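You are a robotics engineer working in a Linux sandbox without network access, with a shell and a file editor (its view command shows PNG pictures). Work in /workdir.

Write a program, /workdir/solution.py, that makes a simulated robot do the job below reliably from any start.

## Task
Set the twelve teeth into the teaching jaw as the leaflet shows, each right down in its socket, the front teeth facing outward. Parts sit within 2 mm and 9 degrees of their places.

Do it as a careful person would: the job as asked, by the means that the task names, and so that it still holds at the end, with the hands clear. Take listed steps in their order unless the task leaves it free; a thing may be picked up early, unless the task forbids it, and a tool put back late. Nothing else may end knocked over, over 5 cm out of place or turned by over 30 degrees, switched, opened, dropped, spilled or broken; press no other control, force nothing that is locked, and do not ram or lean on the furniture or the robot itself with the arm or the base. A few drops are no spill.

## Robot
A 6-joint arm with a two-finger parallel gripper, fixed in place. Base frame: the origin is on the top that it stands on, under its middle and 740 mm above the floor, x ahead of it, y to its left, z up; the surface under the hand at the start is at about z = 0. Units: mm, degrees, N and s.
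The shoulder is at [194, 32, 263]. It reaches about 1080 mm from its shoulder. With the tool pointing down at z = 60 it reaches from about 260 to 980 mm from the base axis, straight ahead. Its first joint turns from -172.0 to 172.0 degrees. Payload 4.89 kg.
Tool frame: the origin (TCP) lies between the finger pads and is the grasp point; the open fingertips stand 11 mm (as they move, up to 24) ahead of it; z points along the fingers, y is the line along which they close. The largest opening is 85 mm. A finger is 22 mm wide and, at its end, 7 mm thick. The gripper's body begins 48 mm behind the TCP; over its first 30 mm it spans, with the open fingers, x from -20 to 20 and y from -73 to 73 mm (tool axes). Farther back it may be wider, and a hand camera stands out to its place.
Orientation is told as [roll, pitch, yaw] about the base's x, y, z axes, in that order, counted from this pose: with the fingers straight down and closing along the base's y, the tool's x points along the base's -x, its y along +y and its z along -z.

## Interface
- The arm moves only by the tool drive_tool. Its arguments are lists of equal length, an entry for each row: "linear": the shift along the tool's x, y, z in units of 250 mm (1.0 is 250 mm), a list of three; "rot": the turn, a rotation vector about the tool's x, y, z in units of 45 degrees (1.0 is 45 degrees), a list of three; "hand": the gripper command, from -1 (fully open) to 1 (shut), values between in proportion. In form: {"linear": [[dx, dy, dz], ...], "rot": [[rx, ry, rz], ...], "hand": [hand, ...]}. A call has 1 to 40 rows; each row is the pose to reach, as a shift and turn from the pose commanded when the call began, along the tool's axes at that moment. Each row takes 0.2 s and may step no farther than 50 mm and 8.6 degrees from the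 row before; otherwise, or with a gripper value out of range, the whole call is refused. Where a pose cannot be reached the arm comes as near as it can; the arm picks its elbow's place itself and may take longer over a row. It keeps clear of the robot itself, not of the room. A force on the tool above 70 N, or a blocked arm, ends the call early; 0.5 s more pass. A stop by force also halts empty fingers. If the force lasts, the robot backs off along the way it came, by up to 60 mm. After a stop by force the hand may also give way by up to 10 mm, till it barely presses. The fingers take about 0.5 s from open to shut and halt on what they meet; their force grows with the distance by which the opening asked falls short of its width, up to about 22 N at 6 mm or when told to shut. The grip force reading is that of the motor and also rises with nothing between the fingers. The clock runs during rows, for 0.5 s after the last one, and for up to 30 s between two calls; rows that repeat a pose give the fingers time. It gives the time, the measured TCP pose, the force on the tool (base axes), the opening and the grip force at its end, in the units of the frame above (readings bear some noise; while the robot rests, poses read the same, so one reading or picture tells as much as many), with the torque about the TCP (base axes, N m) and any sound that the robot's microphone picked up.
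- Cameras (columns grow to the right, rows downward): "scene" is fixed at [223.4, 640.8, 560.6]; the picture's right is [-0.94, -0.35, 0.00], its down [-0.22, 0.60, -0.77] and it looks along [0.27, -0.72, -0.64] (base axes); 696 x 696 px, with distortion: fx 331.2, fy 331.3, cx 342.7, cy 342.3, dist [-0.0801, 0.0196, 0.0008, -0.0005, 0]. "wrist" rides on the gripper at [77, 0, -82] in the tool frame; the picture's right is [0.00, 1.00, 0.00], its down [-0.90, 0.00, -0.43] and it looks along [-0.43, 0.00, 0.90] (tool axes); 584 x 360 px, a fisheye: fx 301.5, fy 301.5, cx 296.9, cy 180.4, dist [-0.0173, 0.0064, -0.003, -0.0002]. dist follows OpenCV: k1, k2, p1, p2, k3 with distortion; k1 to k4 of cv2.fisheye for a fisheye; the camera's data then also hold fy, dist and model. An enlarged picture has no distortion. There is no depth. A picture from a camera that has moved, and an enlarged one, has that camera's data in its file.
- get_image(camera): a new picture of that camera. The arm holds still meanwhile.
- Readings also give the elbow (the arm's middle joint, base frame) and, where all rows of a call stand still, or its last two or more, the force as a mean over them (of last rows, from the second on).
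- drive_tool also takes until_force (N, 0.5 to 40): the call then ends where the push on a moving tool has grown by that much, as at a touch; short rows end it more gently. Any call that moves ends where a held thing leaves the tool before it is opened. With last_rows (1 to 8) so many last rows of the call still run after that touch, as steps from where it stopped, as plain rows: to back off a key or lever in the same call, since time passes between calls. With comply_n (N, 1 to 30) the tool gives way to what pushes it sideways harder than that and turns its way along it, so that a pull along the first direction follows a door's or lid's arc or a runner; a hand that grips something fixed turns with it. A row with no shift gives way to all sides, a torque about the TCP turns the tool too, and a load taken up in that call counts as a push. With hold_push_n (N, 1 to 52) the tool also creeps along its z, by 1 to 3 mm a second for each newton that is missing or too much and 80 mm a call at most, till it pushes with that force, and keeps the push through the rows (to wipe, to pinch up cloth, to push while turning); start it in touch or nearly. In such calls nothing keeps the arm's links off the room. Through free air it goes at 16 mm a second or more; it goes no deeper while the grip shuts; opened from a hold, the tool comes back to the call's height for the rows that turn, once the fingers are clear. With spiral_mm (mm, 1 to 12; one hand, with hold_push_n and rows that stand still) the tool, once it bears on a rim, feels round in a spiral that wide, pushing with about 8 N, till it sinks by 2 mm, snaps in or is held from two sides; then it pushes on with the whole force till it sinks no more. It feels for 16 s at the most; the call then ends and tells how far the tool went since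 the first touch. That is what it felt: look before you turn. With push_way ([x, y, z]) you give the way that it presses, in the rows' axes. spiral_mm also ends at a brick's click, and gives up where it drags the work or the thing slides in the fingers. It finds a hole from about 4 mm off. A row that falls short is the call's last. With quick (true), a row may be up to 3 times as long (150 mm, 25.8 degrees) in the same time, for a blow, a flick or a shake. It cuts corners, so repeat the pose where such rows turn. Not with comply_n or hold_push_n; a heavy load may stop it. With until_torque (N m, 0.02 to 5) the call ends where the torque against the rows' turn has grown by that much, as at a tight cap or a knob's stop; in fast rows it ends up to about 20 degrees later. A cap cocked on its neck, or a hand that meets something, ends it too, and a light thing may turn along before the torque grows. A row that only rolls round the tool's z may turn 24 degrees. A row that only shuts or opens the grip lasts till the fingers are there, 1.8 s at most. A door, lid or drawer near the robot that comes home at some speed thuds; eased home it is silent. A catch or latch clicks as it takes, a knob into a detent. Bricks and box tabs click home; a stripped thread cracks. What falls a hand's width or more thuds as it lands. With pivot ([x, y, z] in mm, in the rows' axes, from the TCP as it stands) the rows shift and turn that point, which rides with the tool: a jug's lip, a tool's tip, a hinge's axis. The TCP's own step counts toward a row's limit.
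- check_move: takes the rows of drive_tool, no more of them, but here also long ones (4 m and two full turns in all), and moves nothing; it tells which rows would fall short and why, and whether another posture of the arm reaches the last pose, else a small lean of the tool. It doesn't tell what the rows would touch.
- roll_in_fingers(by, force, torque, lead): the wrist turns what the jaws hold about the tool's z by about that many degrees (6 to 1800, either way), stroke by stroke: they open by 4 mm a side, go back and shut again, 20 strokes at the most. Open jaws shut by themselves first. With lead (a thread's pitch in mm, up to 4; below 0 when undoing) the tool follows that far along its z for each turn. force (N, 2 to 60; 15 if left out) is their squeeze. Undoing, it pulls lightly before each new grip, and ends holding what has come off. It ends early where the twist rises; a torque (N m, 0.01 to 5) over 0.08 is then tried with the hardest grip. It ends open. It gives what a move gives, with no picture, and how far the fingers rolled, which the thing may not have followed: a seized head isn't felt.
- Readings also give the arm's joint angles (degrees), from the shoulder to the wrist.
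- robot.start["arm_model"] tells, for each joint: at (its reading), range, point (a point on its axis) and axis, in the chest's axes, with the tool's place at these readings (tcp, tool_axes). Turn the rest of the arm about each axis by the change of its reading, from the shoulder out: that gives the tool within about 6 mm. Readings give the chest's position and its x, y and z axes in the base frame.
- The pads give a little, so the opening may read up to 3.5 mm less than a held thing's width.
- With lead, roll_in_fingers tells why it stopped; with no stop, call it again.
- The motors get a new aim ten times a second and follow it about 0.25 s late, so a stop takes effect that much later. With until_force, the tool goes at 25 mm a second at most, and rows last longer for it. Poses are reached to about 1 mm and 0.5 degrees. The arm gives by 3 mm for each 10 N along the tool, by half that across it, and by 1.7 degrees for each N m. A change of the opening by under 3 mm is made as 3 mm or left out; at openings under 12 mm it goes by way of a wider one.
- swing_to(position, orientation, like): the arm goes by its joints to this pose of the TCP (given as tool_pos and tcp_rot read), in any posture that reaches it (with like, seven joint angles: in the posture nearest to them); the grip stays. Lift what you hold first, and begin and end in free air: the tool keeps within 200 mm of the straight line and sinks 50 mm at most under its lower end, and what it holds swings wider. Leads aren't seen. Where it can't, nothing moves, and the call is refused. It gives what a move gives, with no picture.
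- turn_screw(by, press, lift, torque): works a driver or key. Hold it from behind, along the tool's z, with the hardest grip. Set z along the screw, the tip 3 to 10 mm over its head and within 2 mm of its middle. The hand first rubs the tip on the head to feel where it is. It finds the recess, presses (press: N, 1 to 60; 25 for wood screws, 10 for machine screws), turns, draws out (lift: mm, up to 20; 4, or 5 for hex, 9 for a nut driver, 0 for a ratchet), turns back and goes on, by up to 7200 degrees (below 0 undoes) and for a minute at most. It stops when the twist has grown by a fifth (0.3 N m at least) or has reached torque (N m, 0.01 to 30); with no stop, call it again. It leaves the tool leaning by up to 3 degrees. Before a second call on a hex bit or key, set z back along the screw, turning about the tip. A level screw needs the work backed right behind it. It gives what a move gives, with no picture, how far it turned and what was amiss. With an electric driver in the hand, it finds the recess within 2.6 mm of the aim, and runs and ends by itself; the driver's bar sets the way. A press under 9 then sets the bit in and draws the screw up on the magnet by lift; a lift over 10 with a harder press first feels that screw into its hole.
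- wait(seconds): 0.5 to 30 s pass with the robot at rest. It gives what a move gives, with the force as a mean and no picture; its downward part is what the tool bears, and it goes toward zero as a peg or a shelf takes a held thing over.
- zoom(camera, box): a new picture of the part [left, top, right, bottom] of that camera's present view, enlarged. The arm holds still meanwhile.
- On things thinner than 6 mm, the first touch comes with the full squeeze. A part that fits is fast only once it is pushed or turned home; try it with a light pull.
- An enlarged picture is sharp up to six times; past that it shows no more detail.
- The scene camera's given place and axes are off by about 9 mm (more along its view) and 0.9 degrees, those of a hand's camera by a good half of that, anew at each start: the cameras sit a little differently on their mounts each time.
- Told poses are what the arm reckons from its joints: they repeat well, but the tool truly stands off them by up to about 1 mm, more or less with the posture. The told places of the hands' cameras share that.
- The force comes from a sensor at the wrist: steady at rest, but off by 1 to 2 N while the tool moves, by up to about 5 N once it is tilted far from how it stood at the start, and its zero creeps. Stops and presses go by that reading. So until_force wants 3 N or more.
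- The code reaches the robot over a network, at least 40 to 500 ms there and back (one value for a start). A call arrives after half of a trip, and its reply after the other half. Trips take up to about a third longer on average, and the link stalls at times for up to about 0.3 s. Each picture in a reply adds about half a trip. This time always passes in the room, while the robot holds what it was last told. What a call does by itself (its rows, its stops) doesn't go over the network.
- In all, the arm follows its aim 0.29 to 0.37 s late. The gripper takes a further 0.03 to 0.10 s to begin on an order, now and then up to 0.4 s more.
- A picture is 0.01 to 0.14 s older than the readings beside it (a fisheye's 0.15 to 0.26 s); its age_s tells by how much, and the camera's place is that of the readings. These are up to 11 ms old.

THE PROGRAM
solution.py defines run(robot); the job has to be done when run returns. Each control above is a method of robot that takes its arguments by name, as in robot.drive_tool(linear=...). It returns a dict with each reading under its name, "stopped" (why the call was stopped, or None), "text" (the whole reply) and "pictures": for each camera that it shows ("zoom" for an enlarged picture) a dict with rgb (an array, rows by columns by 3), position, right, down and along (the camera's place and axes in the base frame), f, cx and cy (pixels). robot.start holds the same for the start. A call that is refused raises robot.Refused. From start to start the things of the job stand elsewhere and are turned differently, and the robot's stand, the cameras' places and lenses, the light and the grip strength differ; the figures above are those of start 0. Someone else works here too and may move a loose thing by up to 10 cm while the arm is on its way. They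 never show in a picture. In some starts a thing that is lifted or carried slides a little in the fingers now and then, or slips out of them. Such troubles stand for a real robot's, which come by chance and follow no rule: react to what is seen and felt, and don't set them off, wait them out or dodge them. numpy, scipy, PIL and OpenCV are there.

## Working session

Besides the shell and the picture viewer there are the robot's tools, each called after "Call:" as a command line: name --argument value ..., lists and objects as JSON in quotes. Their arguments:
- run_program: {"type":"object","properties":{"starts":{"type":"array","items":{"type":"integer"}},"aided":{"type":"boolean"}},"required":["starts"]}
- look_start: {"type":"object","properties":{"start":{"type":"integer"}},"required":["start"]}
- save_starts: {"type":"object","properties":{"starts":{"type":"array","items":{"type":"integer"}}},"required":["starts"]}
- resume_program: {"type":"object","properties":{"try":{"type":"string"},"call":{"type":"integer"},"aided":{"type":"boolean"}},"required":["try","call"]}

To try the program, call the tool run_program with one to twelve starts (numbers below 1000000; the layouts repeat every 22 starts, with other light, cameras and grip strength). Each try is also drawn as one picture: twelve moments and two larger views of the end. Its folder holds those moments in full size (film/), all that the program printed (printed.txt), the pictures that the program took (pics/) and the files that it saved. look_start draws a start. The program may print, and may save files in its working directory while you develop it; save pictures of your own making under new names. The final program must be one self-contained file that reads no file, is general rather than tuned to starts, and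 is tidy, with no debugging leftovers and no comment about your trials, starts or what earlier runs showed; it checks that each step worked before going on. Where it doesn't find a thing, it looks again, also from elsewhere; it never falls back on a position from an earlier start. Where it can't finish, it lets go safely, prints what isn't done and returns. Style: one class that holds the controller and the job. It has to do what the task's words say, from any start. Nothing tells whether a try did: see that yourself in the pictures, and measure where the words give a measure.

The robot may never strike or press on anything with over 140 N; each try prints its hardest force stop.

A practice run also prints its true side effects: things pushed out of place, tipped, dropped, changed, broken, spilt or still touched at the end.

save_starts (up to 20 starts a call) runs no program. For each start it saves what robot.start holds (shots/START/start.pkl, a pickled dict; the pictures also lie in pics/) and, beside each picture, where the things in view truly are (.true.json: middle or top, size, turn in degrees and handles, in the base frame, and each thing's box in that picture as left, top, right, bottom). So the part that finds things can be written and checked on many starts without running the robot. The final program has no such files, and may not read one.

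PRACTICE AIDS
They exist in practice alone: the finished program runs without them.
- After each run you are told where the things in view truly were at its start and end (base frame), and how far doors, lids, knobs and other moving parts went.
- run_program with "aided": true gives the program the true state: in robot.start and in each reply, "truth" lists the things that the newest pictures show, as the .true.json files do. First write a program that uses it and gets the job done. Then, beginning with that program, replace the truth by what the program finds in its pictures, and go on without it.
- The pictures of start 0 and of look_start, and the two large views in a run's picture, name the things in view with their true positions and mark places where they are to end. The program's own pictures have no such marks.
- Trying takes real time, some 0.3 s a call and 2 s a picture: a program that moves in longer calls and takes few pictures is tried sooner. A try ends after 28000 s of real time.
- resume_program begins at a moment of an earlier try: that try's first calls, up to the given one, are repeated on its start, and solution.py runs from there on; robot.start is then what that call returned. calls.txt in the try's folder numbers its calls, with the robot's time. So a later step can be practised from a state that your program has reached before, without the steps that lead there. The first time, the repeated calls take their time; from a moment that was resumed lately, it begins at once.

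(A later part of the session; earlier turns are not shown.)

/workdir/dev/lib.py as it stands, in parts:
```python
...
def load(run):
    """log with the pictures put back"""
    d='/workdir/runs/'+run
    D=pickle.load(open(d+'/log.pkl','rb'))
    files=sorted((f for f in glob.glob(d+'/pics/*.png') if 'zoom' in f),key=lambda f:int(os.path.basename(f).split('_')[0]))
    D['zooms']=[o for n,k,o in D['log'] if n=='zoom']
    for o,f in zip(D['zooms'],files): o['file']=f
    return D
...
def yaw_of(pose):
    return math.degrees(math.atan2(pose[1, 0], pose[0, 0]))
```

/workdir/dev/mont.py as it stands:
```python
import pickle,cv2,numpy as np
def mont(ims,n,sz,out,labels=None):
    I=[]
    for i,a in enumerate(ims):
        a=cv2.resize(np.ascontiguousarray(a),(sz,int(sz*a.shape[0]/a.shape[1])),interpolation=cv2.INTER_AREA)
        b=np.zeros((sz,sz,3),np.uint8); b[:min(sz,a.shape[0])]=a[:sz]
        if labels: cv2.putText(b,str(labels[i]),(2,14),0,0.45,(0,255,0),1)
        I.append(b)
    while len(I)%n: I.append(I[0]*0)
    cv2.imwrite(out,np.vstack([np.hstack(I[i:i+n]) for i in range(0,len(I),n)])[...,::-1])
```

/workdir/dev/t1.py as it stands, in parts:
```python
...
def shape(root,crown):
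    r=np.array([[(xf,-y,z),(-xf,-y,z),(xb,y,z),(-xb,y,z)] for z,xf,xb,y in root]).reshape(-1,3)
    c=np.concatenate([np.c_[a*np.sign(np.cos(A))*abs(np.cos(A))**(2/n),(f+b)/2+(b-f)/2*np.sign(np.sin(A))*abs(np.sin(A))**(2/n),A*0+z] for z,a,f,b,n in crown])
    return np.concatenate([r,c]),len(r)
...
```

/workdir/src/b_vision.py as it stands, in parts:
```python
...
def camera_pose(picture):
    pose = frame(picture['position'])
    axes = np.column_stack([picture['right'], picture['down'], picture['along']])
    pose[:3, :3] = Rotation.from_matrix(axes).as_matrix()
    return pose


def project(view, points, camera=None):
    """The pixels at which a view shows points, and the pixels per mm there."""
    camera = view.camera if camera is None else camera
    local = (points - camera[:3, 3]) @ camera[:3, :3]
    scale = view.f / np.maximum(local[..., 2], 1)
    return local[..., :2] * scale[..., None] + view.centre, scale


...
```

Call:
run_program --starts '[357,365,379,387,338,358,359,366,368,370,371,377]' --aided true

```text
start 357: the program ran to its end; ended at 1393 s after 543 calls; force stops 0; side effects: none; picture: runs/040_start357/film.png
truly, at the start (base frame, mm): teaching jaw middle [348.0, -449.0, 43.0], turned -80.0 degrees; model incisor middle [180.0, -315.0, 6.0], turned 157.0 degrees; model incisor middle [308.0, -57.0, 9.0], turned -51.0 degrees; model incisor middle [419.0, -301.0, 36.0], turned 78.0 degrees; model incisor middle [392.0, -93.0, 24.0], turned -108.0 degrees; model canine middle [490.0, -722.0, 39.0], turned 20.0 degrees; model canine middle [241.0, -565.0, 27.0], turned -58.0 degrees; model premolar middle [487.0, -790.0, 22.0], turned 23.0 degrees; model premolar middle [340.0, -120.0, 34.0], turned -140.0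 degrees; model premolar middle [520.0, -655.0, 22.0], turned -45.0 degrees; model premolar middle [485.0, -478.0, 22.0], turned -48.0 degrees; model molar middle [449.0, -222.0, 22.0], turned -10.0 degrees; model molar middle [466.0, -625.0, 34.0], turned -53.0 degrees; tooth board middle [351.0, -448.0, 14.0], turned -80.0 degrees; leaflet middle [632.0, -364.0, 133.0], turned -80.0 degrees
truly, at the end (base frame, mm): teaching jaw middle [348.0, -449.0, 43.0], turned -80.0 degrees; model incisor middle [299.0, -484.0, 54.0], turned -37.0 degrees; model incisor middle [290.0, -432.0, 54.0], turned -123.0 degrees; model incisor middle [283.0, -450.0, 54.0], turned -93.0 degrees; model incisor middle [286.0, -469.0, 54.0], turned -66.0 degrees; model canine middle [318.0, -494.0, 57.0], turned -22.0 degrees; model canine middle [304.0, -416.0, 57.0], turned -138.0 degrees; model premolar middle [343.0, -390.0, 52.0], turned -151.0 degrees; model premolar middle [322.0, -402.0, 52.0], turned 34.0 degrees; model premolar middle [340.0, -501.0, 52.0], turned 167.0 degrees; model premolar middle [362.0, -506.0, 52.0], turned 170.0 degrees; model molar middle [391.0, -509.0, 52.0], turned 173.0 degrees; model molar middle [369.0, -377.0, 52.0], turned 27.0 degrees; leaflet middle [632.0, -364.0, 133.0], turned -80.0 degrees; tooth board middle [351.0, -448.0, 14.0], turned -80.0 degrees
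Trouble: the arm stopped on its way: stopped in row 7: the held thing left the tool; the commanded pose is now
Trouble: the arm stopped on its way: stopped in row 11: the held thing left the tool; the commanded pose is no
cpu 98 seated 12

start 365: the program ran to its end; ended at 1296 s after 481 calls; force stops 0; side effects: none; picture: runs/040_start365/film.png
truly, at the start (base frame, mm): teaching jaw middle [524.0, -269.0, 43.0], turned 177.0 degrees; model incisor middle [725.0, -416.0, 9.0], turned -39.0 degrees; model incisor middle [694.0, -366.0, 36.0], turned -21.0 degrees; model incisor middle [887.0, -242.0, 24.0], turned -67.0 degrees; model incisor middle [670.0, -149.0, 24.0], turned -72.0 degrees; model canine middle [167.0, -342.0, 27.0], turned -141.0 degrees; model canine middle [242.0, -361.0, 39.0], turned 89.0 degrees; model premolar middle [550.0, -394.0, 22.0], turned -104.0 degrees; model premolar middle [812.0, -197.0, 34.0], turned 142.0 degrees; model premolar middle [180.0, -241.0, 14.0], turned -175.0 degrees; model premolar middle [142.0, -296.0, 22.0], turned 101.0 degrees; model molar middle [883.0, -306.0, 22.0], turned 83.0 degrees; model molar middle [339.0, -388.0, 22.0], turned -163.0 degrees; tooth board middle [524.0, -272.0, 14.0], turned 177.0 degrees
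truly, at the end (base frame, mm): teaching jaw middle [524.0, -269.0, 43.0], turned 177.0 degrees; model incisor middle [554.0, -216.0, 54.0], turned 134.0 degrees; model incisor middle [500.0, -213.0, 54.0], turned -140.0 degrees; model incisor middle [518.0, -204.0, 54.0], turned -168.0 degrees; model incisor middle [538.0, -206.0, 54.0], turned 164.0 degrees; model canine middle [566.0, -233.0, 57.0], turned 119.0 degrees; model canine middle [487.0, -228.0, 57.0], turned -124.0 degrees; model premolar middle [465.0, -270.0, 52.0], turned -112.0 degrees; model premolar middle [583.0, -276.0, 52.0], turned 106.0 degrees; model premolar middle [575.0, -254.0, 52.0], turned 112.0 degrees; model premolar middle [475.0, -248.0, 52.0], turned 63.0 degrees; model molar middle [454.0, -298.0, 52.0], turned -109.0 degrees; model molar middle [590.0, -305.0, 52.0], turned -77.0 degrees; tooth board middle [524.0, -272.0, 14.0], turned 177.0 degrees; leaflet middle [519.0, -540.0, 133.0], turned 174.0 degrees
cpu 65 seated 12

start 379: the program ran to its end; ended at 1156 s after 453 calls; force stops 0; side effects: none; picture: runs/040_start379/film.png
truly, at the start (base frame, mm): teaching jaw middle [348.0, -449.0, 43.0], turned -80.0 degrees; model incisor middle [180.0, -315.0, 6.0], turned 157.0 degrees; model incisor middle [308.0, -57.0, 9.0], turned -51.0 degrees; model incisor middle [419.0, -300.0, 36.0], turned 78.0 degrees; model incisor middle [392.0, -93.0, 24.0], turned -108.0 degrees; model canine middle [491.0, -721.0, 39.0], turned 20.0 degrees; model canine middle [242.0, -565.0, 27.0], turned -58.0 degrees; model premolar middle [487.0, -790.0, 22.0], turned 23.0 degrees; model premolar middle [340.0, -120.0, 34.0], turned -140.0 degrees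; model premolar middle [521.0, -654.0, 22.0], turned -45.0 degrees; model premolar middle [485.0, -478.0, 22.0], turned -48.0 degrees; model molar middle [449.0, -222.0, 22.0], turned -10.0 degrees; model molar middle [466.0, -625.0, 34.0], turned -53.0 degrees; tooth board middle [351.0, -448.0, 14.0], turned -80.0 degrees; leaflet middle [632.0, -363.0, 133.0], turned -80.0 degrees
truly, at the end (base frame, mm): teaching jaw middle [348.0, -449.0, 43.0], turned -80.0 degrees; model incisor middle [299.0, -484.0, 54.0], turned -38.0 degrees; model incisor middle [290.0, -432.0, 54.0], turned -123.0 degrees; model incisor middle [287.0, -469.0, 54.0], turned -66.0 degrees; model incisor middle [284.0, -450.0, 54.0], turned -92.0 degrees; model canine middle [318.0, -494.0, 57.0], turned -21.0 degrees; model canine middle [304.0, -416.0, 57.0], turned -139.0 degrees; model premolar middle [343.0, -390.0, 52.0], turned 29.0 degrees; model premolar middle [323.0, -402.0, 52.0], turned 33.0 degrees; model premolar middle [340.0, -501.0, 52.0], turned -14.0 degrees; model premolar middle [363.0, -506.0, 52.0], turned 171.0 degrees; model molar middle [392.0, -510.0, 52.0], turned -7.0 degrees; model molar middle [369.0, -376.0, 52.0], turned 26.0 degrees; leaflet middle [632.0, -363.0, 133.0], turned -80.0 degrees; tooth board middle [351.0, -448.0, 14.0], turned -80.0 degrees
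cpu 175 seated 12

start 387: the program ran to its end; ended at 1490 s after 515 calls; force stops 0; side effects: none; picture: runs/040_start387/film.png
truly, at the start (base frame, mm): teaching jaw middle [524.0, -269.0, 43.0], turned 177.0 degrees; model incisor middle [725.0, -416.0, 9.0], turned -39.0 degrees; model incisor middle [694.0, -366.0, 36.0], turned -21.0 degrees; model incisor middle [887.0, -242.0, 24.0], turned -67.0 degrees; model incisor middle [670.0, -149.0, 24.0], turned -72.0 degrees; model canine middle [167.0, -342.0, 27.0], turned -141.0 degrees; model canine middle [242.0, -361.0, 39.0], turned 89.0 degrees; model premolar middle [550.0, -394.0, 22.0], turned -104.0 degrees; model premolar middle [812.0, -197.0, 34.0], turned 142.0 degrees; model premolar middle [180.0, -241.0, 14.0], turned -175.0 degrees; model premolar middle [142.0, -296.0, 22.0], turned 101.0 degrees; model molar middle [883.0, -306.0, 22.0], turned 83.0 degrees; model molar middle [339.0, -388.0, 22.0], turned -163.0 degrees; tooth board middle [524.0, -272.0, 14.0], turned 177.0 degrees; leaflet middle [519.0, -540.0, 133.0], turned 174.0 degrees
truly, at the end (base frame, mm): teaching jaw middle [524.0, -269.0, 43.0], turned 177.0 degrees; model incisor middle [501.0, -213.0, 54.0], turned -142.0 degrees; model incisor middle [554.0, -216.0, 54.0], turned 134.0 degrees; model incisor middle [518.0, -205.0, 54.0], turned -168.0 degrees; model incisor middle [538.0, -206.0, 54.0], turned 164.0 degrees; model canine middle [566.0, -233.0, 57.0], turned 118.0 degrees; model canine middle [487.0, -228.0, 57.0], turned -124.0 degrees; model premolar middle [465.0, -270.0, 52.0], turned -113.0 degrees; model premolar middle [583.0, -277.0, 52.0], turned -74.0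 degrees; model premolar middle [575.0, -254.0, 52.0], turned 113.0 degrees; model premolar middle [475.0, -248.0, 52.0], turned 63.0 degrees; model molar middle [455.0, -297.0, 52.0], turned -109.0 degrees; model molar middle [590.0, -305.0, 52.0], turned -78.0 degrees; tooth board middle [524.0, -272.0, 14.0], turned 177.0 degrees; leaflet middle [519.0, -540.0, 133.0], turned 174.0 degrees
cpu 239 seated 12

start 338: the program ran to its end; ended at 1190 s after 458 calls; force stops 0; side effects: none; picture: runs/040_start338/film.png
truly, at the start (base frame, mm): teaching jaw middle [493.0, 94.0, 43.0], turned -19.0 degrees; model incisor middle [199.0, 106.0, 36.0], turned 97.0 degrees; model incisor middle [602.0, 264.0, 24.0], turned 56.0 degrees; model incisor middle [236.0, 310.0, 36.0], turned 36.0 degrees; model incisor middle [329.0, 52.0, 24.0], turned -98.0 degrees; model canine middle [749.0, 220.0, 27.0], turned -123.0 degrees; model canine middle [885.0, 160.0, 27.0], turned 22.0 degrees; model premolar middle [657.0, 257.0, 8.0], turned -24.0 degrees; model premolar middle [317.0, 288.0, 34.0], turned -4.0 degrees; model premolar middle [704.0, 25.0, 34.0], turned -81.0 degrees; model premolar middle [767.0, -34.0, 22.0], turned -16.0 degrees; model molar middle [254.0, 104.0, 34.0], turned -99.0 degrees; model molar middle [858.0, 116.0, 22.0], turned 28.0 degrees
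truly, at the end (base frame, mm): teaching jaw middle [493.0, 94.0, 43.0], turned -19.0 degrees; model incisor middle [500.0, 34.0, 54.0], turned 23.0 degrees; model incisor middle [481.0, 31.0, 54.0], turned -6.0 degrees; model incisor middle [462.0, 37.0, 54.0], turned -32.0 degrees; model incisor middle [449.0, 52.0, 54.0], turned -63.0 degrees; model canine middle [443.0, 71.0, 57.0], turned -79.0 degrees; model canine middle [517.0, 46.0, 57.0], turned 39.0 degrees; model premolar middle [439.0, 95.0, 52.0], turned 96.0 degrees; model premolar middle [534.0, 61.0, 52.0], turned -133.0 degrees; model premolar middle [438.0, 118.0, 52.0], turned 90.0 degrees; model premolar middle [550.0, 79.0, 52.0], turned -129.0 degrees; model molar middle [567.0, 103.0, 52.0], turned -125.0 degrees; model molar middle [440.0, 147.0, 52.0], turned 87.0 degrees; tooth board middle [508.0, 147.0, 14.0], turned -11.0 degrees; leaflet middle [499.0, 427.0, 133.0], turned -15.0 degrees
cpu 277 seated 12

start 358: the program ran to its end; ended at 1430 s after 546 calls; force stops 0; side effects: none; picture: runs/040_start358/film.png
truly, at the start (base frame, mm): teaching jaw middle [146.0, -569.0, 43.0], turned 2.0 degrees; model incisor middle [140.0, -361.0, 36.0], turned -156.0 degrees; model incisor middle [365.0, -543.0, 24.0], turned 7.0 degrees; model incisor middle [412.0, -255.0, 6.0], turned 121.0 degrees; model incisor middle [120.0, -323.0, 36.0], turned 162.0 degrees; model canine middle [378.0, -833.0, 39.0], turned -41.0 degrees; model canine middle [358.0, -495.0, 18.0], turned -178.0 degrees; model premolar middle [388.0, -354.0, 22.0], turned -13.0 degrees; model premolar middle [244.0, -222.0, 8.0], turned 28.0 degrees; model premolar middle [159.0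, -712.0, 34.0], turned 71.0 degrees; model premolar middle [347.0, -745.0, 34.0], turned 71.0 degrees; model molar middle [374.0, -228.0, 14.0], turned -178.0 degrees; model molar middle [462.0, -653.0, 14.0], turned 66.0 degrees; leaflet middle [536.0, -412.0, 133.0], turned -83.0 degrees; tooth board middle [247.0, -568.0, 14.0], turned -85.0 degrees
truly, at the end (base frame, mm): teaching jaw middle [146.0, -570.0, 43.0], turned 2.0 degrees; model incisor middle [174.0, -623.0, 54.0], turned 45.0 degrees; model incisor middle [158.0, -633.0, 54.0], turned 16.0 degrees; model incisor middle [121.0, -625.0, 54.0], turned -41.0 degrees; model incisor middle [138.0, -634.0, 54.0], turned -11.0 degrees; model canine middle [187.0, -606.0, 57.0], turned 60.0 degrees; model canine middle [108.0, -609.0, 57.0], turned -57.0 degrees; model premolar middle [204.0, -564.0, 52.0], turned 73.0 degrees; model premolar middle [96.0, -588.0, 52.0], turned 115.0 degrees; model premolar middle [196.0, -586.0, 52.0], turned -112.0 degrees; model premolar middle [87.0, -567.0, 52.0], turned 111.0 degrees; model molar middle [78.0, -539.0, 52.0], turned -72.0 degrees; model molar middle [212.0, -535.0, 52.0], turned 76.0 degrees; tooth board middle [247.0, -568.0, 14.0], turned -85.0 degrees
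cpu 96 seated 12

start 359: the program ran to its end; ended at 2378 s after 866 calls; force stops 0; side effects: none; picture: runs/040_start359/film.png
truly, at the start (base frame, mm): teaching jaw middle [522.0, -238.0, 43.0], turned -18.0 degrees; model incisor middle [599.0, -389.0, 36.0], turned 177.0 degrees; model incisor middle [690.0, -161.0, 24.0], turned -128.0 degrees; model incisor middle [829.0, -242.0, 36.0], turned -152.0 degrees; model incisor middle [708.0, -243.0, 36.0], turned -86.0 degrees; model canine middle [156.0, -351.0, 27.0], turned 124.0 degrees; model canine middle [216.0, -390.0, 39.0], turned 124.0 degrees; model premolar middle [421.0, -420.0, 34.0], turned 42.0 degrees; model premolar middle [627.0, -468.0, 10.0], turned 93.0 degrees; model premolar middle [313.0, -189.0, 22.0], turned -42.0 degrees; model premolar middle [470.0, -393.0, 34.0], turned 29.0 degrees; model molar middle [876.0, -342.0, 13.0], turned 92.0 degrees; model molar middle [359.0, -423.0, 34.0], turned -168.0 degrees; tooth board middle [519.0, -324.0, 14.0], turned 177.0 degrees
truly, at the end (base frame, mm): teaching jaw middle [522.0, -238.0, 43.0], turned -18.0 degrees; model incisor middle [492.0, -295.0, 54.0], turned -31.0 degrees; model incisor middle [511.0, -302.0, 54.0], turned -5.0 degrees; model incisor middle [479.0, -282.0, 54.0], turned -62.0 degrees; model incisor middle [530.0, -298.0, 54.0], turned 25.0 degrees; model canine middle [472.0, -262.0, 57.0], turned -76.0 degrees; model canine middle [548.0, -286.0, 57.0], turned 40.0 degrees; model premolar middle [579.0, -253.0, 52.0], turned 52.0 degrees; model premolar middle [469.0, -239.0, 52.0], turned -85.0 degrees; model premolar middle [564.0, -270.0, 52.0], turned 48.0 degrees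; model premolar middle [467.0, -215.0, 52.0], turned -89.0 degrees; model molar middle [468.0, -186.0, 52.0], turned 88.0 degrees; model molar middle [596.0, -229.0, 52.0], turned 55.0 degrees; tooth board middle [519.0, -324.0, 14.0], turned 177.0 degrees
Trouble: the arm stopped on its way: it fell short.
Trouble: the arm stopped on its way: it fell short.
Trouble: the arm stopped on its way: stopped in row 7: the held thing left the tool; the commanded pose is now
Trouble: the holder is not where it was.
Trouble: the arm stopped on its way: stopped in row 7: the held thing left the tool; the commanded pose is now
cpu 320 seated 12

start 366: the program ran to its end; ended at 1119 s after 438 calls; force stops 0; side effects: none; picture: runs/040_start366/film.png
truly, at the start (base frame, mm): teaching jaw middle [470.0, -355.0, 43.0], turned -166.0 degrees; model incisor middle [844.0, -293.0, 24.0], turned -84.0 degrees; model incisor middle [810.0, -431.0, 24.0], turned 56.0 degrees; model incisor middle [778.0, -241.0, 24.0], turned -115.0 degrees; model incisor middle [696.0, -255.0, 36.0], turned 111.0 degrees; model canine middle [250.0, -151.0, 27.0], turned -23.0 degrees; model canine middle [115.0, -357.0, 27.0], turned -5.0 degrees; model premolar middle [302.0, -328.0, 34.0], turned 171.0 degrees; model premolar middle [596.0, -205.0, 22.0], turned -56.0 degrees; model premolar middle [402.0, -186.0, 22.0], turned -103.0 degrees; model premolar middle [177.0, -377.0, 34.0], turned 71.0 degrees; model molar middle [741.0, -557.0, 22.0], turned -172.0 degrees; model molar middle [119.0, -281.0, 22.0], turned 121.0 degrees; tooth board middle [473.0, -319.0, 14.0], turned 171.0 degrees
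truly, at the end (base frame, mm): teaching jaw middle [470.0, -355.0, 43.0], turned -166.0 degrees; model incisor middle [445.0, -295.0, 54.0], turned -152.0 degrees; model incisor middle [483.0, -295.0, 54.0], turned 151.0 degrees; model incisor middle [464.0, -290.0, 54.0], turned 180.0 degrees; model incisor middle [431.0, -308.0, 54.0], turned -122.0 degrees; model canine middle [499.0, -308.0, 57.0], turned 136.0 degrees; model canine middle [422.0, -328.0, 57.0], turned -107.0 degrees; model premolar middle [515.0, -325.0, 52.0], turned -52.0 degrees; model premolar middle [418.0, -350.0, 52.0], turned 81.0 degrees; model premolar middle [528.0, -345.0, 52.0], turned 124.0 degrees; model premolar middle [415.0, -374.0, 52.0], turned -95.0 degrees; model molar middle [544.0, -370.0, 52.0], turned -59.0 degrees; model molar middle [413.0, -403.0, 52.0], turned 88.0 degrees; tooth board middle [473.0, -319.0, 14.0], turned 171.0 degrees; leaflet middle [397.0, -607.0, 133.0], turned 172.0 degrees
cpu 55 seated 12

start 368: the program ran to its end; ended at 1019 s after 405 calls; force stops 0; side effects: none; picture: runs/040_start368/film.png
truly, at the start (base frame, mm): teaching jaw middle [526.0, -104.0, 43.0], turned 178.0 degrees; model incisor middle [906.0, -219.0, 24.0], turned -15.0 degrees; model incisor middle [788.0, -248.0, 36.0], turned 84.0 degrees; model incisor middle [688.0, -23.0, 6.0], turned -112.0 degrees; model incisor middle [789.0, -45.0, 24.0], turned -112.0 degrees; model canine middle [506.0, -347.0, 27.0], turned 59.0 degrees; model canine middle [561.0, -264.0, 39.0], turned -132.0 degrees; model premolar middle [606.0, -295.0, 22.0], turned 16.0 degrees; model premolar middle [673.0, -245.0, 34.0], turned 99.0 degrees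; model premolar middle [331.0, -319.0, 22.0], turned 62.0 degrees; model premolar middle [169.0, -336.0, 22.0], turned 73.0 degrees; model molar middle [856.0, -72.0, 34.0], turned -129.0 degrees; model molar middle [251.0, -303.0, 34.0], turned -100.0 degrees; tooth board middle [534.0, -178.0, 14.0], turned -176.0 degrees
truly, at the end (base frame, mm): teaching jaw middle [526.0, -104.0, 43.0], turned 178.0 degrees; model incisor middle [501.0, -49.0, 54.0], turned -139.0 degrees; model incisor middle [538.0, -40.0, 54.0], turned 164.0 degrees; model incisor middle [555.0, -50.0, 54.0], turned 135.0 degrees; model incisor middle [518.0, -39.0, 54.0], turned -171.0 degrees; model canine middle [566.0, -67.0, 57.0], turned 120.0 degrees; model canine middle [487.0, -65.0, 57.0], turned -124.0 degrees; model premolar middle [467.0, -106.0, 52.0], turned 68.0 degrees; model premolar middle [576.0, -88.0, 52.0], turned 112.0 degrees; model premolar middle [476.0, -85.0, 52.0], turned 64.0 degrees; model premolar middle [584.0, -111.0, 52.0], turned -73.0 degrees; model molar middle [592.0, -138.0, 52.0], turned 104.0 degrees; model molar middle [457.0, -134.0, 52.0], turned 72.0 degrees; tooth board middle [534.0, -178.0, 14.0], turned -176.0 degrees
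cpu 76 seated 12

start 370: the program ran to its end; ended at 1208 s after 479 calls; force stops 0; side effects: none; picture: runs/040_start370/film.png
truly, at the start (base frame, mm): teaching jaw middle [143.0, 580.0, 43.0], turned 143.0 degrees; model incisor middle [-50.0, 502.0, 24.0], turned -11.0 degrees; model incisor middle [107.0, 269.0, 24.0], turned 2.0 degrees; model incisor middle [60.0, 450.0, 36.0], turned 93.0 degrees; model incisor middle [10.0, 193.0, 24.0], turned -85.0 degrees; model canine middle [113.0, 755.0, 9.0], turned 5.0 degrees; model canine middle [322.0, 574.0, 27.0], turned -62.0 degrees; model premolar middle [369.0, 720.0, 34.0], turned -60.0 degrees; model premolar middle [-150.0, 374.0, 8.0], turned -37.0 degrees; model premolar middle [285.0, 837.0, 34.0], turned -143.0 degrees; model premolar middle [95.0, 348.0, 34.0], turned -15.0 degrees; model molar middle [-49.0, 418.0, 34.0], turned 10.0 degrees; model molar middle [192.0, 862.0, 14.0], turned -32.0 degrees; tooth board middle [136.0, 538.0, 14.0], turned 54.0 degrees
truly, at the end (base frame, mm): teaching jaw middle [143.0, 580.0, 43.0], turned 143.0 degrees; model incisor middle [174.0, 637.0, 54.0], turned 158.0 degrees; model incisor middle [190.0, 625.0, 54.0], turned 130.0 degrees; model incisor middle [197.0, 608.0, 54.0], turned 100.0 degrees; model incisor middle [155.0, 640.0, 54.0], turned -174.0 degrees; model canine middle [198.0, 587.0, 57.0], turned 84.0 degrees; model canine middle [134.0, 635.0, 57.0], turned -158.0 degrees; model premolar middle [187.0, 542.0, 52.0], turned -109.0 degrees; model premolar middle [194.0, 564.0, 52.0], turned -103.0 degrees; model premolar middle [114.0, 625.0, 52.0], turned -151.0 degrees; model premolar middle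 [94.0, 612.0, 52.0], turned -146.0 degrees; model molar middle [69.0, 595.0, 52.0], turned 37.0 degrees; model molar middle [178.0, 514.0, 52.0], turned 69.0 degrees; tooth board middle [136.0, 538.0, 14.0], turned 54.0 degrees; leaflet middle [-137.0, 664.0, 133.0], turned 52.0 degrees
cpu 115 seated 12

start 371: the program ran to its end; ended at 1116 s after 424 calls; force stops 0; side effects: none; picture: runs/040_start371/film.png
truly, at the start (base frame, mm): teaching jaw middle [324.0, -475.0, 43.0], turned 100.0 degrees; model incisor middle [367.0, -846.0, 24.0], turned -173.0 degrees; model incisor middle [250.0, -688.0, 36.0], turned -168.0 degrees; model incisor middle [326.0, -816.0, 24.0], turned 101.0 degrees; model incisor middle [498.0, -686.0, 6.0], turned -82.0 degrees; model canine middle [174.0, -195.0, 39.0], turned 44.0 degrees; model canine middle [443.0, -394.0, 27.0], turned 107.0 degrees; model premolar middle [182.0, -132.0, 22.0], turned 136.0 degrees; model premolar middle [470.0, -566.0, 22.0], turned 174.0 degrees; model premolar middle [180.0, -417.0, 22.0], turned 83.0 degrees; model premolar middle [150.0, -263.0, 22.0], turned -109.0 degrees; model molar middle [455.0, -659.0, 34.0], turned -81.0 degrees; model molar middle [401.0, -178.0, 22.0], turned 128.0 degrees; tooth board middle [322.0, -475.0, 14.0], turned 100.0 degrees; leaflet middle [50.0, -570.0, 133.0], turned 104.0 degrees
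truly, at the end (base frame, mm): teaching jaw middle [325.0, -475.0, 43.0], turned 100.0 degrees; model incisor middle [383.0, -491.0, 54.0], turned 57.0 degrees; model incisor middle [385.0, -454.0, 54.0], turned 113.0 degrees; model incisor middle [389.0, -473.0, 54.0], turned 87.0 degrees; model incisor middle [373.0, -439.0, 54.0], turned 144.0 degrees; model canine middle [369.0, -507.0, 57.0], turned 43.0 degrees; model canine middle [354.0, -429.0, 57.0], turned 159.0 degrees; model premolar middle [331.0, -533.0, 52.0], turned -151.0 degrees; model premolar middle [351.0, -521.0, 52.0], turned 34.0 degrees; model premolar middle [333.0, -422.0, 52.0], turned 167.0 degrees; model premolar middle [310.0, -418.0, 52.0], turned 171.0 degrees; model molar middle [305.0, -547.0, 52.0], turned -153.0 degrees; model molar middle [280.0, -414.0, 52.0], turned 174.0 degrees; tooth board middle [322.0, -475.0, 14.0], turned 100.0 degrees; leaflet middle [50.0, -570.0, 133.0], turned 104.0 degrees
cpu 67 seated 12

start 377: the program ran to its end; ended at 1281 s after 506 calls; force stops 0; side effects: none; picture: runs/040_start377/film.png
truly, at the start (base frame, mm): teaching jaw middle [204.0, -466.0, 43.0], turned -72.0 degrees; model incisor middle [168.0, -269.0, 36.0], turned -84.0 degrees; model incisor middle [401.0, -366.0, 24.0], turned 34.0 degrees; model incisor middle [352.0, -233.0, 36.0], turned 172.0 degrees; model incisor middle [337.0, -279.0, 36.0], turned 0.0 degrees; model canine middle [407.0, -705.0, 9.0], turned -72.0 degrees; model canine middle [322.0, -834.0, 27.0], turned -44.0 degrees; model premolar middle [371.0, -419.0, 34.0], turned -177.0 degrees; model premolar middle [172.0, -231.0, 34.0], turned -80.0 degrees;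 model premolar middle [404.0, -539.0, 22.0], turned -133.0 degrees; model premolar middle [138.0, -665.0, 8.0], turned -106.0 degrees; model molar middle [169.0, -88.0, 13.0], turned 34.0 degrees; model molar middle [395.0, -767.0, 22.0], turned 0.0 degrees; tooth board middle [263.0, -459.0, 14.0], turned -89.0 degrees
truly, at the end (base frame, mm): teaching jaw middle [204.0, -466.0, 43.0], turned -72.0 degrees; model incisor middle [160.0, -508.0, 54.0], turned -29.0 degrees; model incisor middle [146.0, -495.0, 54.0], turned -57.0 degrees; model incisor middle [140.0, -477.0, 54.0], turned -85.0 degrees; model incisor middle [144.0, -458.0, 54.0], turned -115.0 degrees; model canine middle [155.0, -440.0, 57.0], turned -131.0 degrees; model canine middle [180.0, -516.0, 57.0], turned -14.0 degrees; model premolar middle [226.0, -520.0, 52.0], turned -1.0 degrees; model premolar middle [172.0, -423.0, 52.0], turned -138.0 degrees; model premolar middle [189.0, -409.0, 52.0], turned 37.0 degrees; model premolar middle [203.0, -519.0, 52.0], turned -5.0 degrees; model molar middle [213.0, -392.0, 52.0], turned -146.0 degrees; model molar middle [256.0, -520.0, 52.0], turned 2.0 degrees; tooth board middle [263.0, -459.0, 14.0], turned -89.0 degrees; leaflet middle [544.0, -543.0, 133.0], turned -91.0 degrees
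cpu 128 seated 12
```

```bash
cd /workdir; cp -r src keep/src_040; python3 dev/sum.py 040 | cut -c1-200; grep -E "plan|nudge|PRINT|found|hole" runs/040_start359/notes.txt | tail -48 | cut -c1-130
```

```text
== 040_start338 calls 459 found 12 plans m45 m12 p10 p10 p10 pT119 p58 c16 c16 c16 i20 iH83 i21 ih60 i22 i24
   235 held 0.83 0.83 77.00 (1.37 0.84 -2.20) (-1.46 -0.18 -0.13)
   254 held 0.87 0.87 83.00 (-2.99 -1.28 -0.29) (-0.37 1.62 -1.47)
   262 check 0.79 (0.74 0.87) (-1.23 1.10 -0.42) (-1.04 0.04 -1.62)
   293 jaw 0.95 180.00 (0.14 1.09 0.00) -0.05
   319 check 0.91 (0.92 0.91) (-0.17 0.57 1.14) (-0.51 0.22 0.06)
   341 jaw 0.87 125.00 (-0.09 1.21 0.00) 0.28
   350 jaw 0.49 161.00 (-0.00 -0.22 0.00) 0.13
   385 jaw 0.48 130.00 (-0.01 -0.30 0.00) 0.12
   own: 12 seated, worst 0.7 mm 4.2 deg; truth worst 2.7 mm tilt 0 yaw 2 jaw z 50.6
== 040_start357 calls 544 found 14 plans m12 m12 p10 p10 p10 p15 p68 pT123 p53 c16 c16 i20 iT96 i21 i21 iT184 ih139 i23
   216 PRINT Trouble: the arm stopped on its way: stopped in row 7: the held thing left the tool; the commanded pose is now the measured one.
   277 PRINT Trouble: the arm stopped on its way: stopped in row 11: the held thing left the tool; the commanded pose is now the measured one.
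   own: 12 seated, worst 0.6 mm 2.3 deg; truth worst 1.0 mm tilt 0 yaw 1 jaw z 49.5
== 040_start358 calls 547 found 15 plans mT74 m59 m44 p10 p10 p10 p71 c16 ch61 c16 i20 i37 iT226 i22 ih101 i23
   62 found molar 0.69 0.10 3
   268 nudge (246.55 -224.81 28.31) (256.97 -165.72 28.31) 15.00
   289 nudge (231.37 -237.58 40.10) (258.18 -215.08 40.10) 15.00
   311 nudge (268.31 -234.64 38.72) (250.81 -204.33 38.72) 45.00
   own: 12 seated, worst 0.7 mm 1.6 deg; truth worst 1.0 mm tilt 0 yaw 1 jaw z 49.9
== 040_start359 calls 867 found 27 plans m12 pT132 p12 p10 p10 pH80 p74 pH81 p10 c16 c16 i20 i21 i23 i24 mT116 mH74 mH86 m12
   60 PRINT Trouble: the arm stopped on its way: it fell short.
   61 PRINT Trouble: the arm stopped on its way: it fell short.
   427 check 0.93 (0.93 0.94) (1.33 -0.50 0.15) (2.31 0.54 -3.55)
   434 PRINT Trouble: the arm stopped on its way: stopped in row 7: the held thing left the tool; the commanded pose is now the measured one.
   526 hole 0.25 104.00 (0.26 -0.59 0.00)
   526 PRINT Trouble: the holder is not where it was.
   789 check 0.73 (0.75 0.72) (0.13 -0.87 1.14) (0.96 -0.03 2.02)
   799 PRINT Trouble: the arm stopped on its way: stopped in row 7: the held thing left the tool; the commanded pose is now the measured one.
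   ! 60  10: the arm would meet the robot's body; short by 21.0 mm and 5.0 degrees)
   ! 61 w 2: the arm would meet the robot's body; short by 17.0 mm and 4.0 degrees)
   ! 206  13: the arm would meet the robot's body; short by 17.0 mm and 4.0 degrees)
   own: 12 seated, worst 0.7 mm 1.6 deg; truth worst 1.0 mm tilt 0 yaw 1 jaw z 50.5
== 040_start365 calls 482 found 13 plans m12 m12 p10 p10 p15 pT107 p52 c16 c16 i20 i20 i22 iT177 ih130 i23
   399 grip 16.00 17.26 (0.38 1.53) (-0.40 -0.30 0.40)
   410 nudge (599.16 -91.91 25.93) (630.16 -91.91 25.93) 30.00
   own: 12 seated, worst 0.6 mm 3.1 deg; truth worst 1.3 mm tilt 0 yaw 2 jaw z 49.9
== 040_start366 calls 439 found 12 plans mT174 m23 mH74 m12 p10 p10 p10 p10 c16 c48 i20 i20 i22 i23
   167 held 0.52 0.52 109.00 (0.14 -0.05 -0.18) (-0.11 -0.12 -0.12)
   205 held 0.70 0.70 118.00 (0.47 -5.20 -0.55) (-32.35 1.90 -0.52)
   own: 12 seated, worst 0.7 mm 2.1 deg; truth worst 0.9 mm tilt 1 yaw 2 jaw z 49.9
== 040_start368 calls 406 found 12 plans m12 m12 p10 p10 p10 p10 c16 c16 i20 i21 i22 iT101 i23
   220 jaw 0.93 75.00 (-0.48 0.92 -0.00) -0.04
   274 jaw 0.90 190.00 (0.27 -0.97 -0.00) -0.01
   292 jaw 0.92 92.00 (-0.48 0.95 -0.00) -0.10
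   own: 12 seated, worst 0.6 mm 2.7 deg; truth worst 1.1 mm tilt 0 yaw 2 jaw z 50.0
== 040_start370 calls 480 found 12 plans mT69 m12 m12 pT92 p10 p10 p10 p64 cT111 c16 ch74 c16 i34 ih62 i21 i24 i25
   own: 12 seated, worst 0.8 mm 2.2 deg; truth worst 1.2 mm tilt 0 yaw 2 jaw z 49.5
== 040_start371 calls 425 found 12 plans m12 m12 p22 p44 p12 p10 ch78 c16 c16 iT96 i20 i21 i24 i25
   own: 12 seated, worst 0.6 mm 2.2 deg; truth worst 1.4 mm tilt 0 yaw 1 jaw z 49.7
== 040_start377 calls 507 found 12 plans m12 mT176 mH75 m12 p10 p10 p33 pH99 p10 cT112 c16 ch88 c16 i20 i21 i23 ih51 i24
   224 sink (0.64 0.38 5.66) stopped in row 15: the force o (-1.40 1.00 -1.00)
   241 jaw 0.95 119.00 (0.26 0.97 0.00) 0.19
   260 jaw 0.81 100.00 (0.04 -1.09 0.00) -0.09
   299 hole 0.68 202.00 (1.45 0.40 0.00)
   308 check 0.69 (0.61 0.78) (-1.41 -0.33 0.86) (0.18 -0.67 1.98)
   318 jaw 0.96 167.00 (0.47 0.90 0.00) 0.01
   344 check 0.83 (0.90 0.76) (0.30 1.74 -0.11) (-1.72 -1.33 -6.97)
   392 jaw 0.85 114.00 (-0.11 -1.00 0.00) 0.15
   own: 12 seated, worst 0.9 mm 3.3 deg; truth worst 2.1 mm tilt 0 yaw 2 jaw z 49.6
== 040_start379 calls 454 found 12 plans m12 m12 p10 p10 p10 p15 c16 c16 i20 iT98 i21 i23 iT188 ih128 i24
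   own: 12 seated, worst 0.5 mm 2.0 deg; truth worst 1.9 mm tilt 0 yaw 2 jaw z 50.4
== 040_start387 calls 516 found 13 plans m12 m12 p10 p10 p16 pT106 p50 c16 c16 i20 i21 i24 iT178 iT157 iT149 ih111 i24
   167 jaw 0.92 114.00 (1.05 -0.43 -0.00) -0.05
   186 jaw 0.90 97.00 (-0.87 1.10 0.00) -0.01
   204 jaw 0.91 130.00 (0.79 -1.11 -0.00) 0.11
   223 jaw 0.89 108.00 (-1.09 1.43 -0.00) -0.12
   242 jaw 0.90 189.00 (0.84 -1.41 -0.00) 0.06
   282 jaw 0.87 119.00 (0.26 1.19 -0.00) -0.19
   291 jaw 0.54 180.00 (-0.28 0.38 -0.00) -0.04
   301 jaw 0.86 139.00 (-0.61 -0.89 -0.00) -0.00
   340 jaw 0.85 127.00 (0.08 -1.11 -0.00) -0.06
   381 jaw 0.79 74.00 (0.92 0.46 -0.00) -0.09
   390 jaw 0.53 124.00 (-0.13 0.12 0.00) -0.10
   409 nudge (598.39 -89.77 26.40) (629.39 -89.77 26.40) 30.00
   446 check 0.90 (0.88 0.92) (0.95 1.53 -0.76) (-0.97 -1.78 -6.14)
   465 check 0.82 (0.80 0.85) (0.42 2.20 -0.74) (-0.94 -2.02 -3.14)
   494 jaw 0.71 73.00 (0.40 -1.40 -0.00) 0.07
   504 jaw 0.42 100.00 (-0.35 0.22 -0.00) -0.04
   own: 12 seated, worst 1.0 mm 2.4 deg; truth worst 2.5 mm tilt 0 yaw 2 jaw z 50.4
119 found incisor 0.82 0.34 3
127 found incisor 0.81 0.35 3
135 found premolar 0.77 0.33 3
145 found canine 0.79 0.24 3
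153 found canine 0.96 0.27 3
160 found premolar 0.77 0.39 3
214 found incisor 0.95 0.43 3
248 found incisor 0.84 0.32 3
248 plan molar 11.98 socket 30.40 43.40 1.17
289 found premolar 0.88 0.42 3
300 found premolar 0.86 0.43 3
308 found incisor 0.88 0.40 3
316 found incisor 0.84 0.29 3
324 found incisor 0.81 0.38 3
332 found premolar 0.77 0.35 3
340 found canine 0.83 0.30 3
348 found canine 0.98 0.23 3
356 found premolar 0.77 0.36 3
381 found incisor 0.85 0.41 3
407 found incisor 0.84 0.20 3
407 plan premolar 131.53 0 44.30 57.30 7.66
427 plan premolar 11.84 socket 23.20 36.20 0.14
434 PRINT Trouble: the arm stopped on its way: stopped in row 7: the held thing left the tool; the commanded pose is now the measu
477 found premolar 0.80 0.36 3
477 plan premolar 9.84 socket 23.20 36.20 0.12
496 plan premolar 9.88 socket 23.20 36.20 0.28
515 plan premolar 79.77 16 20.40 33.40 63.37
526 hole 0.25 104.00 (0.26 -0.59 0.00)
526 PRINT Trouble: the holder is not where it was.
573 found premolar 0.86 0.38 3
573 plan premolar 74.50 socket 23.20 36.20 20.20
591 plan premolar 81.15 16 20.40 33.40 33.59
601 hole 0.74 180.00 (0.20 0.00 -0.00)
610 plan premolar 9.85 socket 23.20 36.20 0.18
629 plan canine 15.77 socket 21.15 34.15 0.47
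648 plan canine 15.73 socket 21.15 34.15 0.29
667 plan incisor 20.15 socket 17.10 30.10 0.08
685 plan incisor 21.21 socket 17.10 30.10 0.28
703 plan incisor 22.90 socket 17.10 30.10 0.23
721 plan incisor 23.56 socket 17.10 30.10 0.16
771 found molar 0.72 0.19 3
771 plan molar 115.61 0 32.30 45.30 3.16
789 plan molar 73.58 16 32.30 45.30 61.97
799 PRINT Trouble: the arm stopped on its way: stopped in row 7: the held thing left the tool; the commanded pose is now the measu
816 found molar 0.70 0.11 3
816 plan molar 86.10 16 32.30 45.30 22.89
827 hole 0.80 110.00 (-0.01 0.58 -0.00)
836 plan molar 11.83 socket 30.40 43.40 0.58
```

```bash
cd /workdir && cat dev/show.py; python3 - <<'E'
exec(open('/workdir/dev/lib.py').read())
D=load('040_start359')
for i,(n,k,o) in enumerate(D['log']):
    if n=='zoom':
        p=o['pictures']['zoom']; v=Record(camera=camera_pose(p)@D['state']['error'],f=p['f'],centre=np.array([p['cx'],p['cy']]))
        sz=cv2.imread(o['file']).shape[1::-1]
        px,s=project(v,np.array([876.,-342,13]))
        if (px>0).all() and (px<sz).all(): print(i,px.round(),round(s,1),sz,v.camera[:3,3].round())
E
grep -E "found|PRINT" runs/040_start359/notes.txt | head -8
```

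```text
exec(open('/workdir/dev/lib.py').read())
D=load(sys.argv[1]); a,b=int(sys.argv[2]),int(sys.argv[3]); ims=[];lab=[]; quiet=len(sys.argv)>4
kind=None
for i,(n,k,o) in enumerate(D['log']):
    for N in D['notes']:
        if N['call']==i and N['w'][0] in('plan','found'): kind=N['w'][1]
    if not a<=i<=b: continue
    if n=='zoom':
        v=view_of(o,D['state']['error']); im=u8(np.float32(rgb_of(o))/255,.75)
        for N in D['notes']:
            if N['call']==i and 'pose' in N and N['w'][0]!='plan':
                kd=N.get('kind') or [M['w'][1] for M in D['notes'] if M['w'][0] in('plan','found') and (M['call']<i or M is N)][-1]
                dots(im,v,place(N['pose'],tooth_outline(kd,v,N['pose'],2.)[0]),(0,255,0),1.2)
        ims.append(im); lab.append(i)
    elif not quiet: print(i,n[:5],len(k.get('hand',[])),k.get('until_force',''),o.get('tool_pos'),o.get('tcp_rot'),o.get('opening'),o.get('ft_force'),(o.get('stopped') or '')[:70])
n=min(6,len(ims)); mont(ims[:36],n,min(480,1680//n),'m1.png',lab)
2 [198. 377.] 0.3 (696, 696) [403. 648. 567.]
17 [136. 462.] 0.3 (584, 584) [ -30. -296.  551.]
18 [136. 462.] 0.3 (584, 584) [ -30. -296.  551.]
20 [508. 448.] 0.3 (584, 584) [ -28. -187.  516.]
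21 [508. 449.] 0.3 (584, 584) [ -28. -187.  516.]
56 [431. 326.] 0.7 (584, 584) [ 780. -153.  554.]
245 [117. 552.] 3.6 (584, 584) [ 723. -150.  174.]
378 [114. 556.] 3.7 (584, 584) [ 721. -150.  174.]
438 [ 25. 577.] 0.7 (584, 584) [ 322. -311.  540.]
441 [558.  10.] 0.7 (584, 584) [ 322. -310.  541.]
444 [371. 381.] 0.7 (584, 584) [ 903. -171.  556.]
450 [353. 391.] 0.7 (584, 584) [ 739. -510.  537.]
452 [ 66. 219.] 1.4 (584, 584) [ 759. -212.  417.]
463 [276.  40.] 1.4 (584, 584) [ 741. -471.  416.]
536 [498.  69.] 0.7 (584, 584) [ 439. -318.  540.]
539 [ 84. 516.] 0.7 (584, 584) [ 443. -319.  540.]
541 [427. 272.] 0.7 (584, 584) [ 977. -168.  557.]
547 [327. 423.] 0.7 (584, 584) [ 828. -460.  538.]
549 [269. 108.] 1.4 (584, 584) [ 837. -211.  415.]
559 [250. 478.] 1.4 (584, 584) [ 822. -469.  416.]
591 [372. 565.] 1.9 (584, 584) [ 410. -215.  178.]
610 [314. 441.] 2.9 (584, 584) [ 591. -246.  159.]
753 [270. 111.] 1.4 (584, 584) [ 837. -213.  414.]
763 [249. 479.] 1.4 (584, 584) [ 821. -472.  416.]
765 [226. 270.] 4.9 (584, 584) [ 855. -389.  220.]
768 [332. 249.] 4.9 (584, 584) [ 845. -212.  174.]
771 [298. 309.] 5.1 (584, 584) [ 655. -342.  164.]
774 [296. 277.] 6.3 (584, 584) [ 810. -353.  209.]
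802 [ 70. 406.] 0.7 (584, 584) [ 520. -323.  540.]
805 [515. 178.] 0.7 (584, 584) [ 519. -324.  540.]
809 [536. 421.] 1.4 (584, 584) [ 722. -222.  401.]
60 PRINT Trouble: the arm stopped on its way: it fell short.
61 PRINT Trouble: the arm stopped on its way: it fell short.
83 found premolar 0.87 0.41 3
94 found premolar 0.87 0.44 3
102 found molar 0.78 0.38 3
111 found incisor 0.87 0.41 3
119 found incisor 0.82 0.34 3
127 found incisor 0.81 0.35 3
```

```bash
cd /workdir && python3 dev/show.py 040_start359 1 76 | cut -c1-120 | head -70; python3 - <<'E'
exec(open('/workdir/dev/lib.py').read())
D=load('040_start359')
for k in (0,1,3,6,-1):
    S=D['scenes'][k]; print(k,[(n,S[n][:3,3].round(),round(yaw_of(S[n]),1)) for n in('board','leaflet','table','jaw')])
E
```

```text
1 drive 3  [518.3, -151.1, 379.9] [-0.1, -0.1, 0.0] 85.2 [-0.2, -0.1, -0.1] 
3 drive 20  [150.2, -236.9, 417.8] [-11.5, 13.7, 26.9] 85.2 [-0.2, -0.3, 0.1] 
4 drive 11  [-6.5, -272.1, 434.5] [0.1, 25.5, 40.3] 85.2 [0.2, -0.6, -1.0] 
6 drive 5  [-5.4, -272.4, 433.3] [0.1, 25.5, 39.8] 85.2 [0.1, -0.7, -1.0] 
8 drive 5  [-5.4, -272.3, 433.3] [0.1, 25.5, 40.3] 85.2 [0.1, -0.6, -1.0] 
10 drive 5  [-6.5, -272.5, 434.2] [0.1, 25.5, 39.8] 85.2 [0.0, -0.7, -0.9] 
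12 drive 5  [-5.4, -271.6, 433.3] [0.1, 25.5, 40.3] 85.2 [-0.1, -0.8, -0.6] 
14 drive 5  [-5.5, -272.3, 433.8] [0.1, 25.5, 39.8] 85.2 [-0.1, -1.1, -1.0] 
16 drive 2  [-5.5, -272.4, 433.8] [0.1, 25.5, 39.8] 85.2 [-0.2, -1.0, -1.2] 
19 drive 19  [-5.6, -272.3, 433.5] [-25.8, 0.1, -50.1] 85.2 [-0.1, -1.0, -1.1] 
22 drive 20  [-5.7, -272.0, 434.1] [-0.1, -25.3, -140.4] 85.2 [-0.1, -1.0, -1.1] 
25 drive 19  [-5.9, -272.3, 433.6] [25.7, 0.1, 129.8] 85.2 [-0.1, -0.8, -0.8] 
28 drive 20  [190.8, -301.6, 436.0] [3.3, 11.0, 162.1] 85.2 [-1.2, 0.1, 0.6] 
29 drive 6  [266.5, -311.4, 433.8] [-0.2, 25.6, 180.0] 85.2 [-1.3, 0.5, 1.3] 
31 drive 20  [313.4, -312.8, 434.1] [-3.8, 11.8, -59.1] 85.2 [0.0, -0.5, -0.8] 
32 drive 12  [335.9, -311.8, 432.9] [-0.1, 25.9, -0.2] 85.2 [0.2, -1.1, -2.0] 
34 drive 11  [503.4, -241.4, 223.8] [0.2, 10.4, -19.9] 85.2 [0.2, -0.9, -1.0] 
36 drive 20  [515.9, -245.3, 187.2] [-7.3, -0.5, -115.0] 85.2 [-0.2, -0.1, -0.1] 
37 drive 20  [527.2, -249.7, 154.5] [0.4, -4.4, 160.1] 85.2 [0.0, -0.5, 0.1] 
39 drive 20  [531.5, -131.8, 178.7] [0.1, -29.1, -100.0] 85.2 [-1.1, -0.5, 0.2] 
41 drive 20  [512.7, -199.9, 165.3] [-7.7, 2.8, -23.4] 85.2 [-0.3, -0.5, 0.2] 
42 drive 20  [494.6, -272.4, 149.6] [1.6, -15.3, 56.1] 85.2 [0.2, 0.3, 0.2] 
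43 drive 4  [493.3, -276.3, 148.5] [0.1, -16.4, 59.9] 85.2 [0.1, 0.5, 0.0] 
45 drive 20  [433.4, -216.2, 266.7] [0.2, -4.6, -19.8] 85.2 [0.0, -0.4, 0.4] 
46 drive 2  [434.8, -216.3, 267.7] [0.2, -4.6, -19.7] 85.2 [0.0, -0.1, 0.3] 
48 drive 20  [510.1, -243.9, 233.9] [-5.8, 1.2, -108.2] 85.2 [0.2, 0.1, -0.4] 
49 drive 20  [589.7, -272.9, 201.1] [0.2, -16.4, 160.0] 85.2 [0.7, -0.3, -0.9] 
50 drive 3  [589.8, -272.0, 201.1] [0.2, -16.4, 160.1] 85.2 [0.7, -0.7, -1.0] 
52 drive 20  [522.5, -224.8, 163.6] [0.0, -4.4, -120.2] 85.2 [0.3, -0.6, 0.2] 
53 drive 1  [522.5, -224.8, 163.5] [0.0, -4.4, -120.2] 85.2 [0.2, -0.6, 0.0] 
55 drive 14  [756.1, -176.8, 437.6] [0.0, 25.5, -139.6] 85.2 [-0.1, 0.3, 0.0] 
57 drive 20  [291.6, -120.6, 532.7] [-4.5, -0.4, -117.4] 85.2 [0.5, -0.7, -0.7] 
58 drive 14  [22.0, -87.8, 585.8] [-13.9, 17.1, -104.8] 85.2 [1.5, -0.4, -1.8] 
60 drive 20  [22.6, -126.8, 604.3] [-26.3, 13.0, -111.1] 85.2 [1.5, -0.3, -2.4] 
61 drive 20  [23.9, -126.8, 604.4] [-26.3, 13.0, -111.1] 85.2 [1.6, -0.5, -2.6] 
62 drive 20  [411.1, -190.6, 410.2] [-4.4, 12.9, -102.9] 85.2 [0.7, 0.2, -0.4] 
63 drive 14  [635.7, -230.2, 298.9] [0.1, 25.5, -99.7] 85.2 [0.9, -0.1, -0.5] 
65 drive 12  [325.4, -214.6, 300.0] [0.0, 25.3, -99.7] 85.2 [1.1, -0.1, -0.9] 
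67 drive 20  [89.0, -178.2, 299.1] [-2.3, 20.9, -30.5] 85.2 [1.3, -0.4, -1.7] 
68 drive 6  [52.2, -173.7, 299.4] [0.0, 25.4, -19.6] 85.2 [1.8, -0.9, -1.9] 
70 drive 12  [34.9, -409.7, 297.8] [0.2, 25.5, 20.0] 85.2 [0.5, -0.6, -2.2] 
72 drive 18  [318.7, -406.0, 299.4] [0.1, 25.4, 80.0] 85.2 [-1.2, -0.9, 0.2] 
74 drive 16  [605.4, -427.2, 299.4] [-0.2, 25.5, 120.2] 85.2 [-1.3, -0.1, 1.2] 
76 drive 12  [612.6, -458.6, 115.0] [-0.1, 10.5, 100.2] 85.2 [-0.2, -0.3, 0.4] 
0 [('board', array([ 322., -310.,    0.]), 177.0), ('leaflet', array([ 506., -482.,    0.]), 178.1), ('table', array([ 323., -295.,    0.]), 177.9), ('jaw', array([ 523., -234.,   50.]), -18.3)]
1 [('board', array([ 322., -310.,    0.]), 177.0), ('leaflet', array([ 506., -482.,    0.]), 178.1), ('table', array([ 323., -295.,    0.]), 177.9), ('jaw', array([ 524., -234.,   50.]), -18.5)]
3 [('board', array([ 442., -319.,    0.]), 176.0), ('leaflet', array([ 508., -483.,    0.]), 178.1), ('table', array([ 323., -299.,    0.]), 178.5), ('jaw', array([ 524., -234.,   50.]), -18.3)]
6 [('board', array([ 519., -324.,    0.]), 176.6), ('leaflet', array([ 506., -482.,    0.]), 178.0), ('table', array([ 323., -299.,    0.]), 178.5), ('jaw', array([ 523., -234.,   50.]), -18.3)]
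-1 [('board', array([ 519., -324.,    0.]), 176.6), ('leaflet', array([ 506., -482.,    0.]), 178.0), ('table', array([ 323., -299.,    0.]), 178.5), ('jaw', array([ 523., -234.,   50.]), -18.3)]
```

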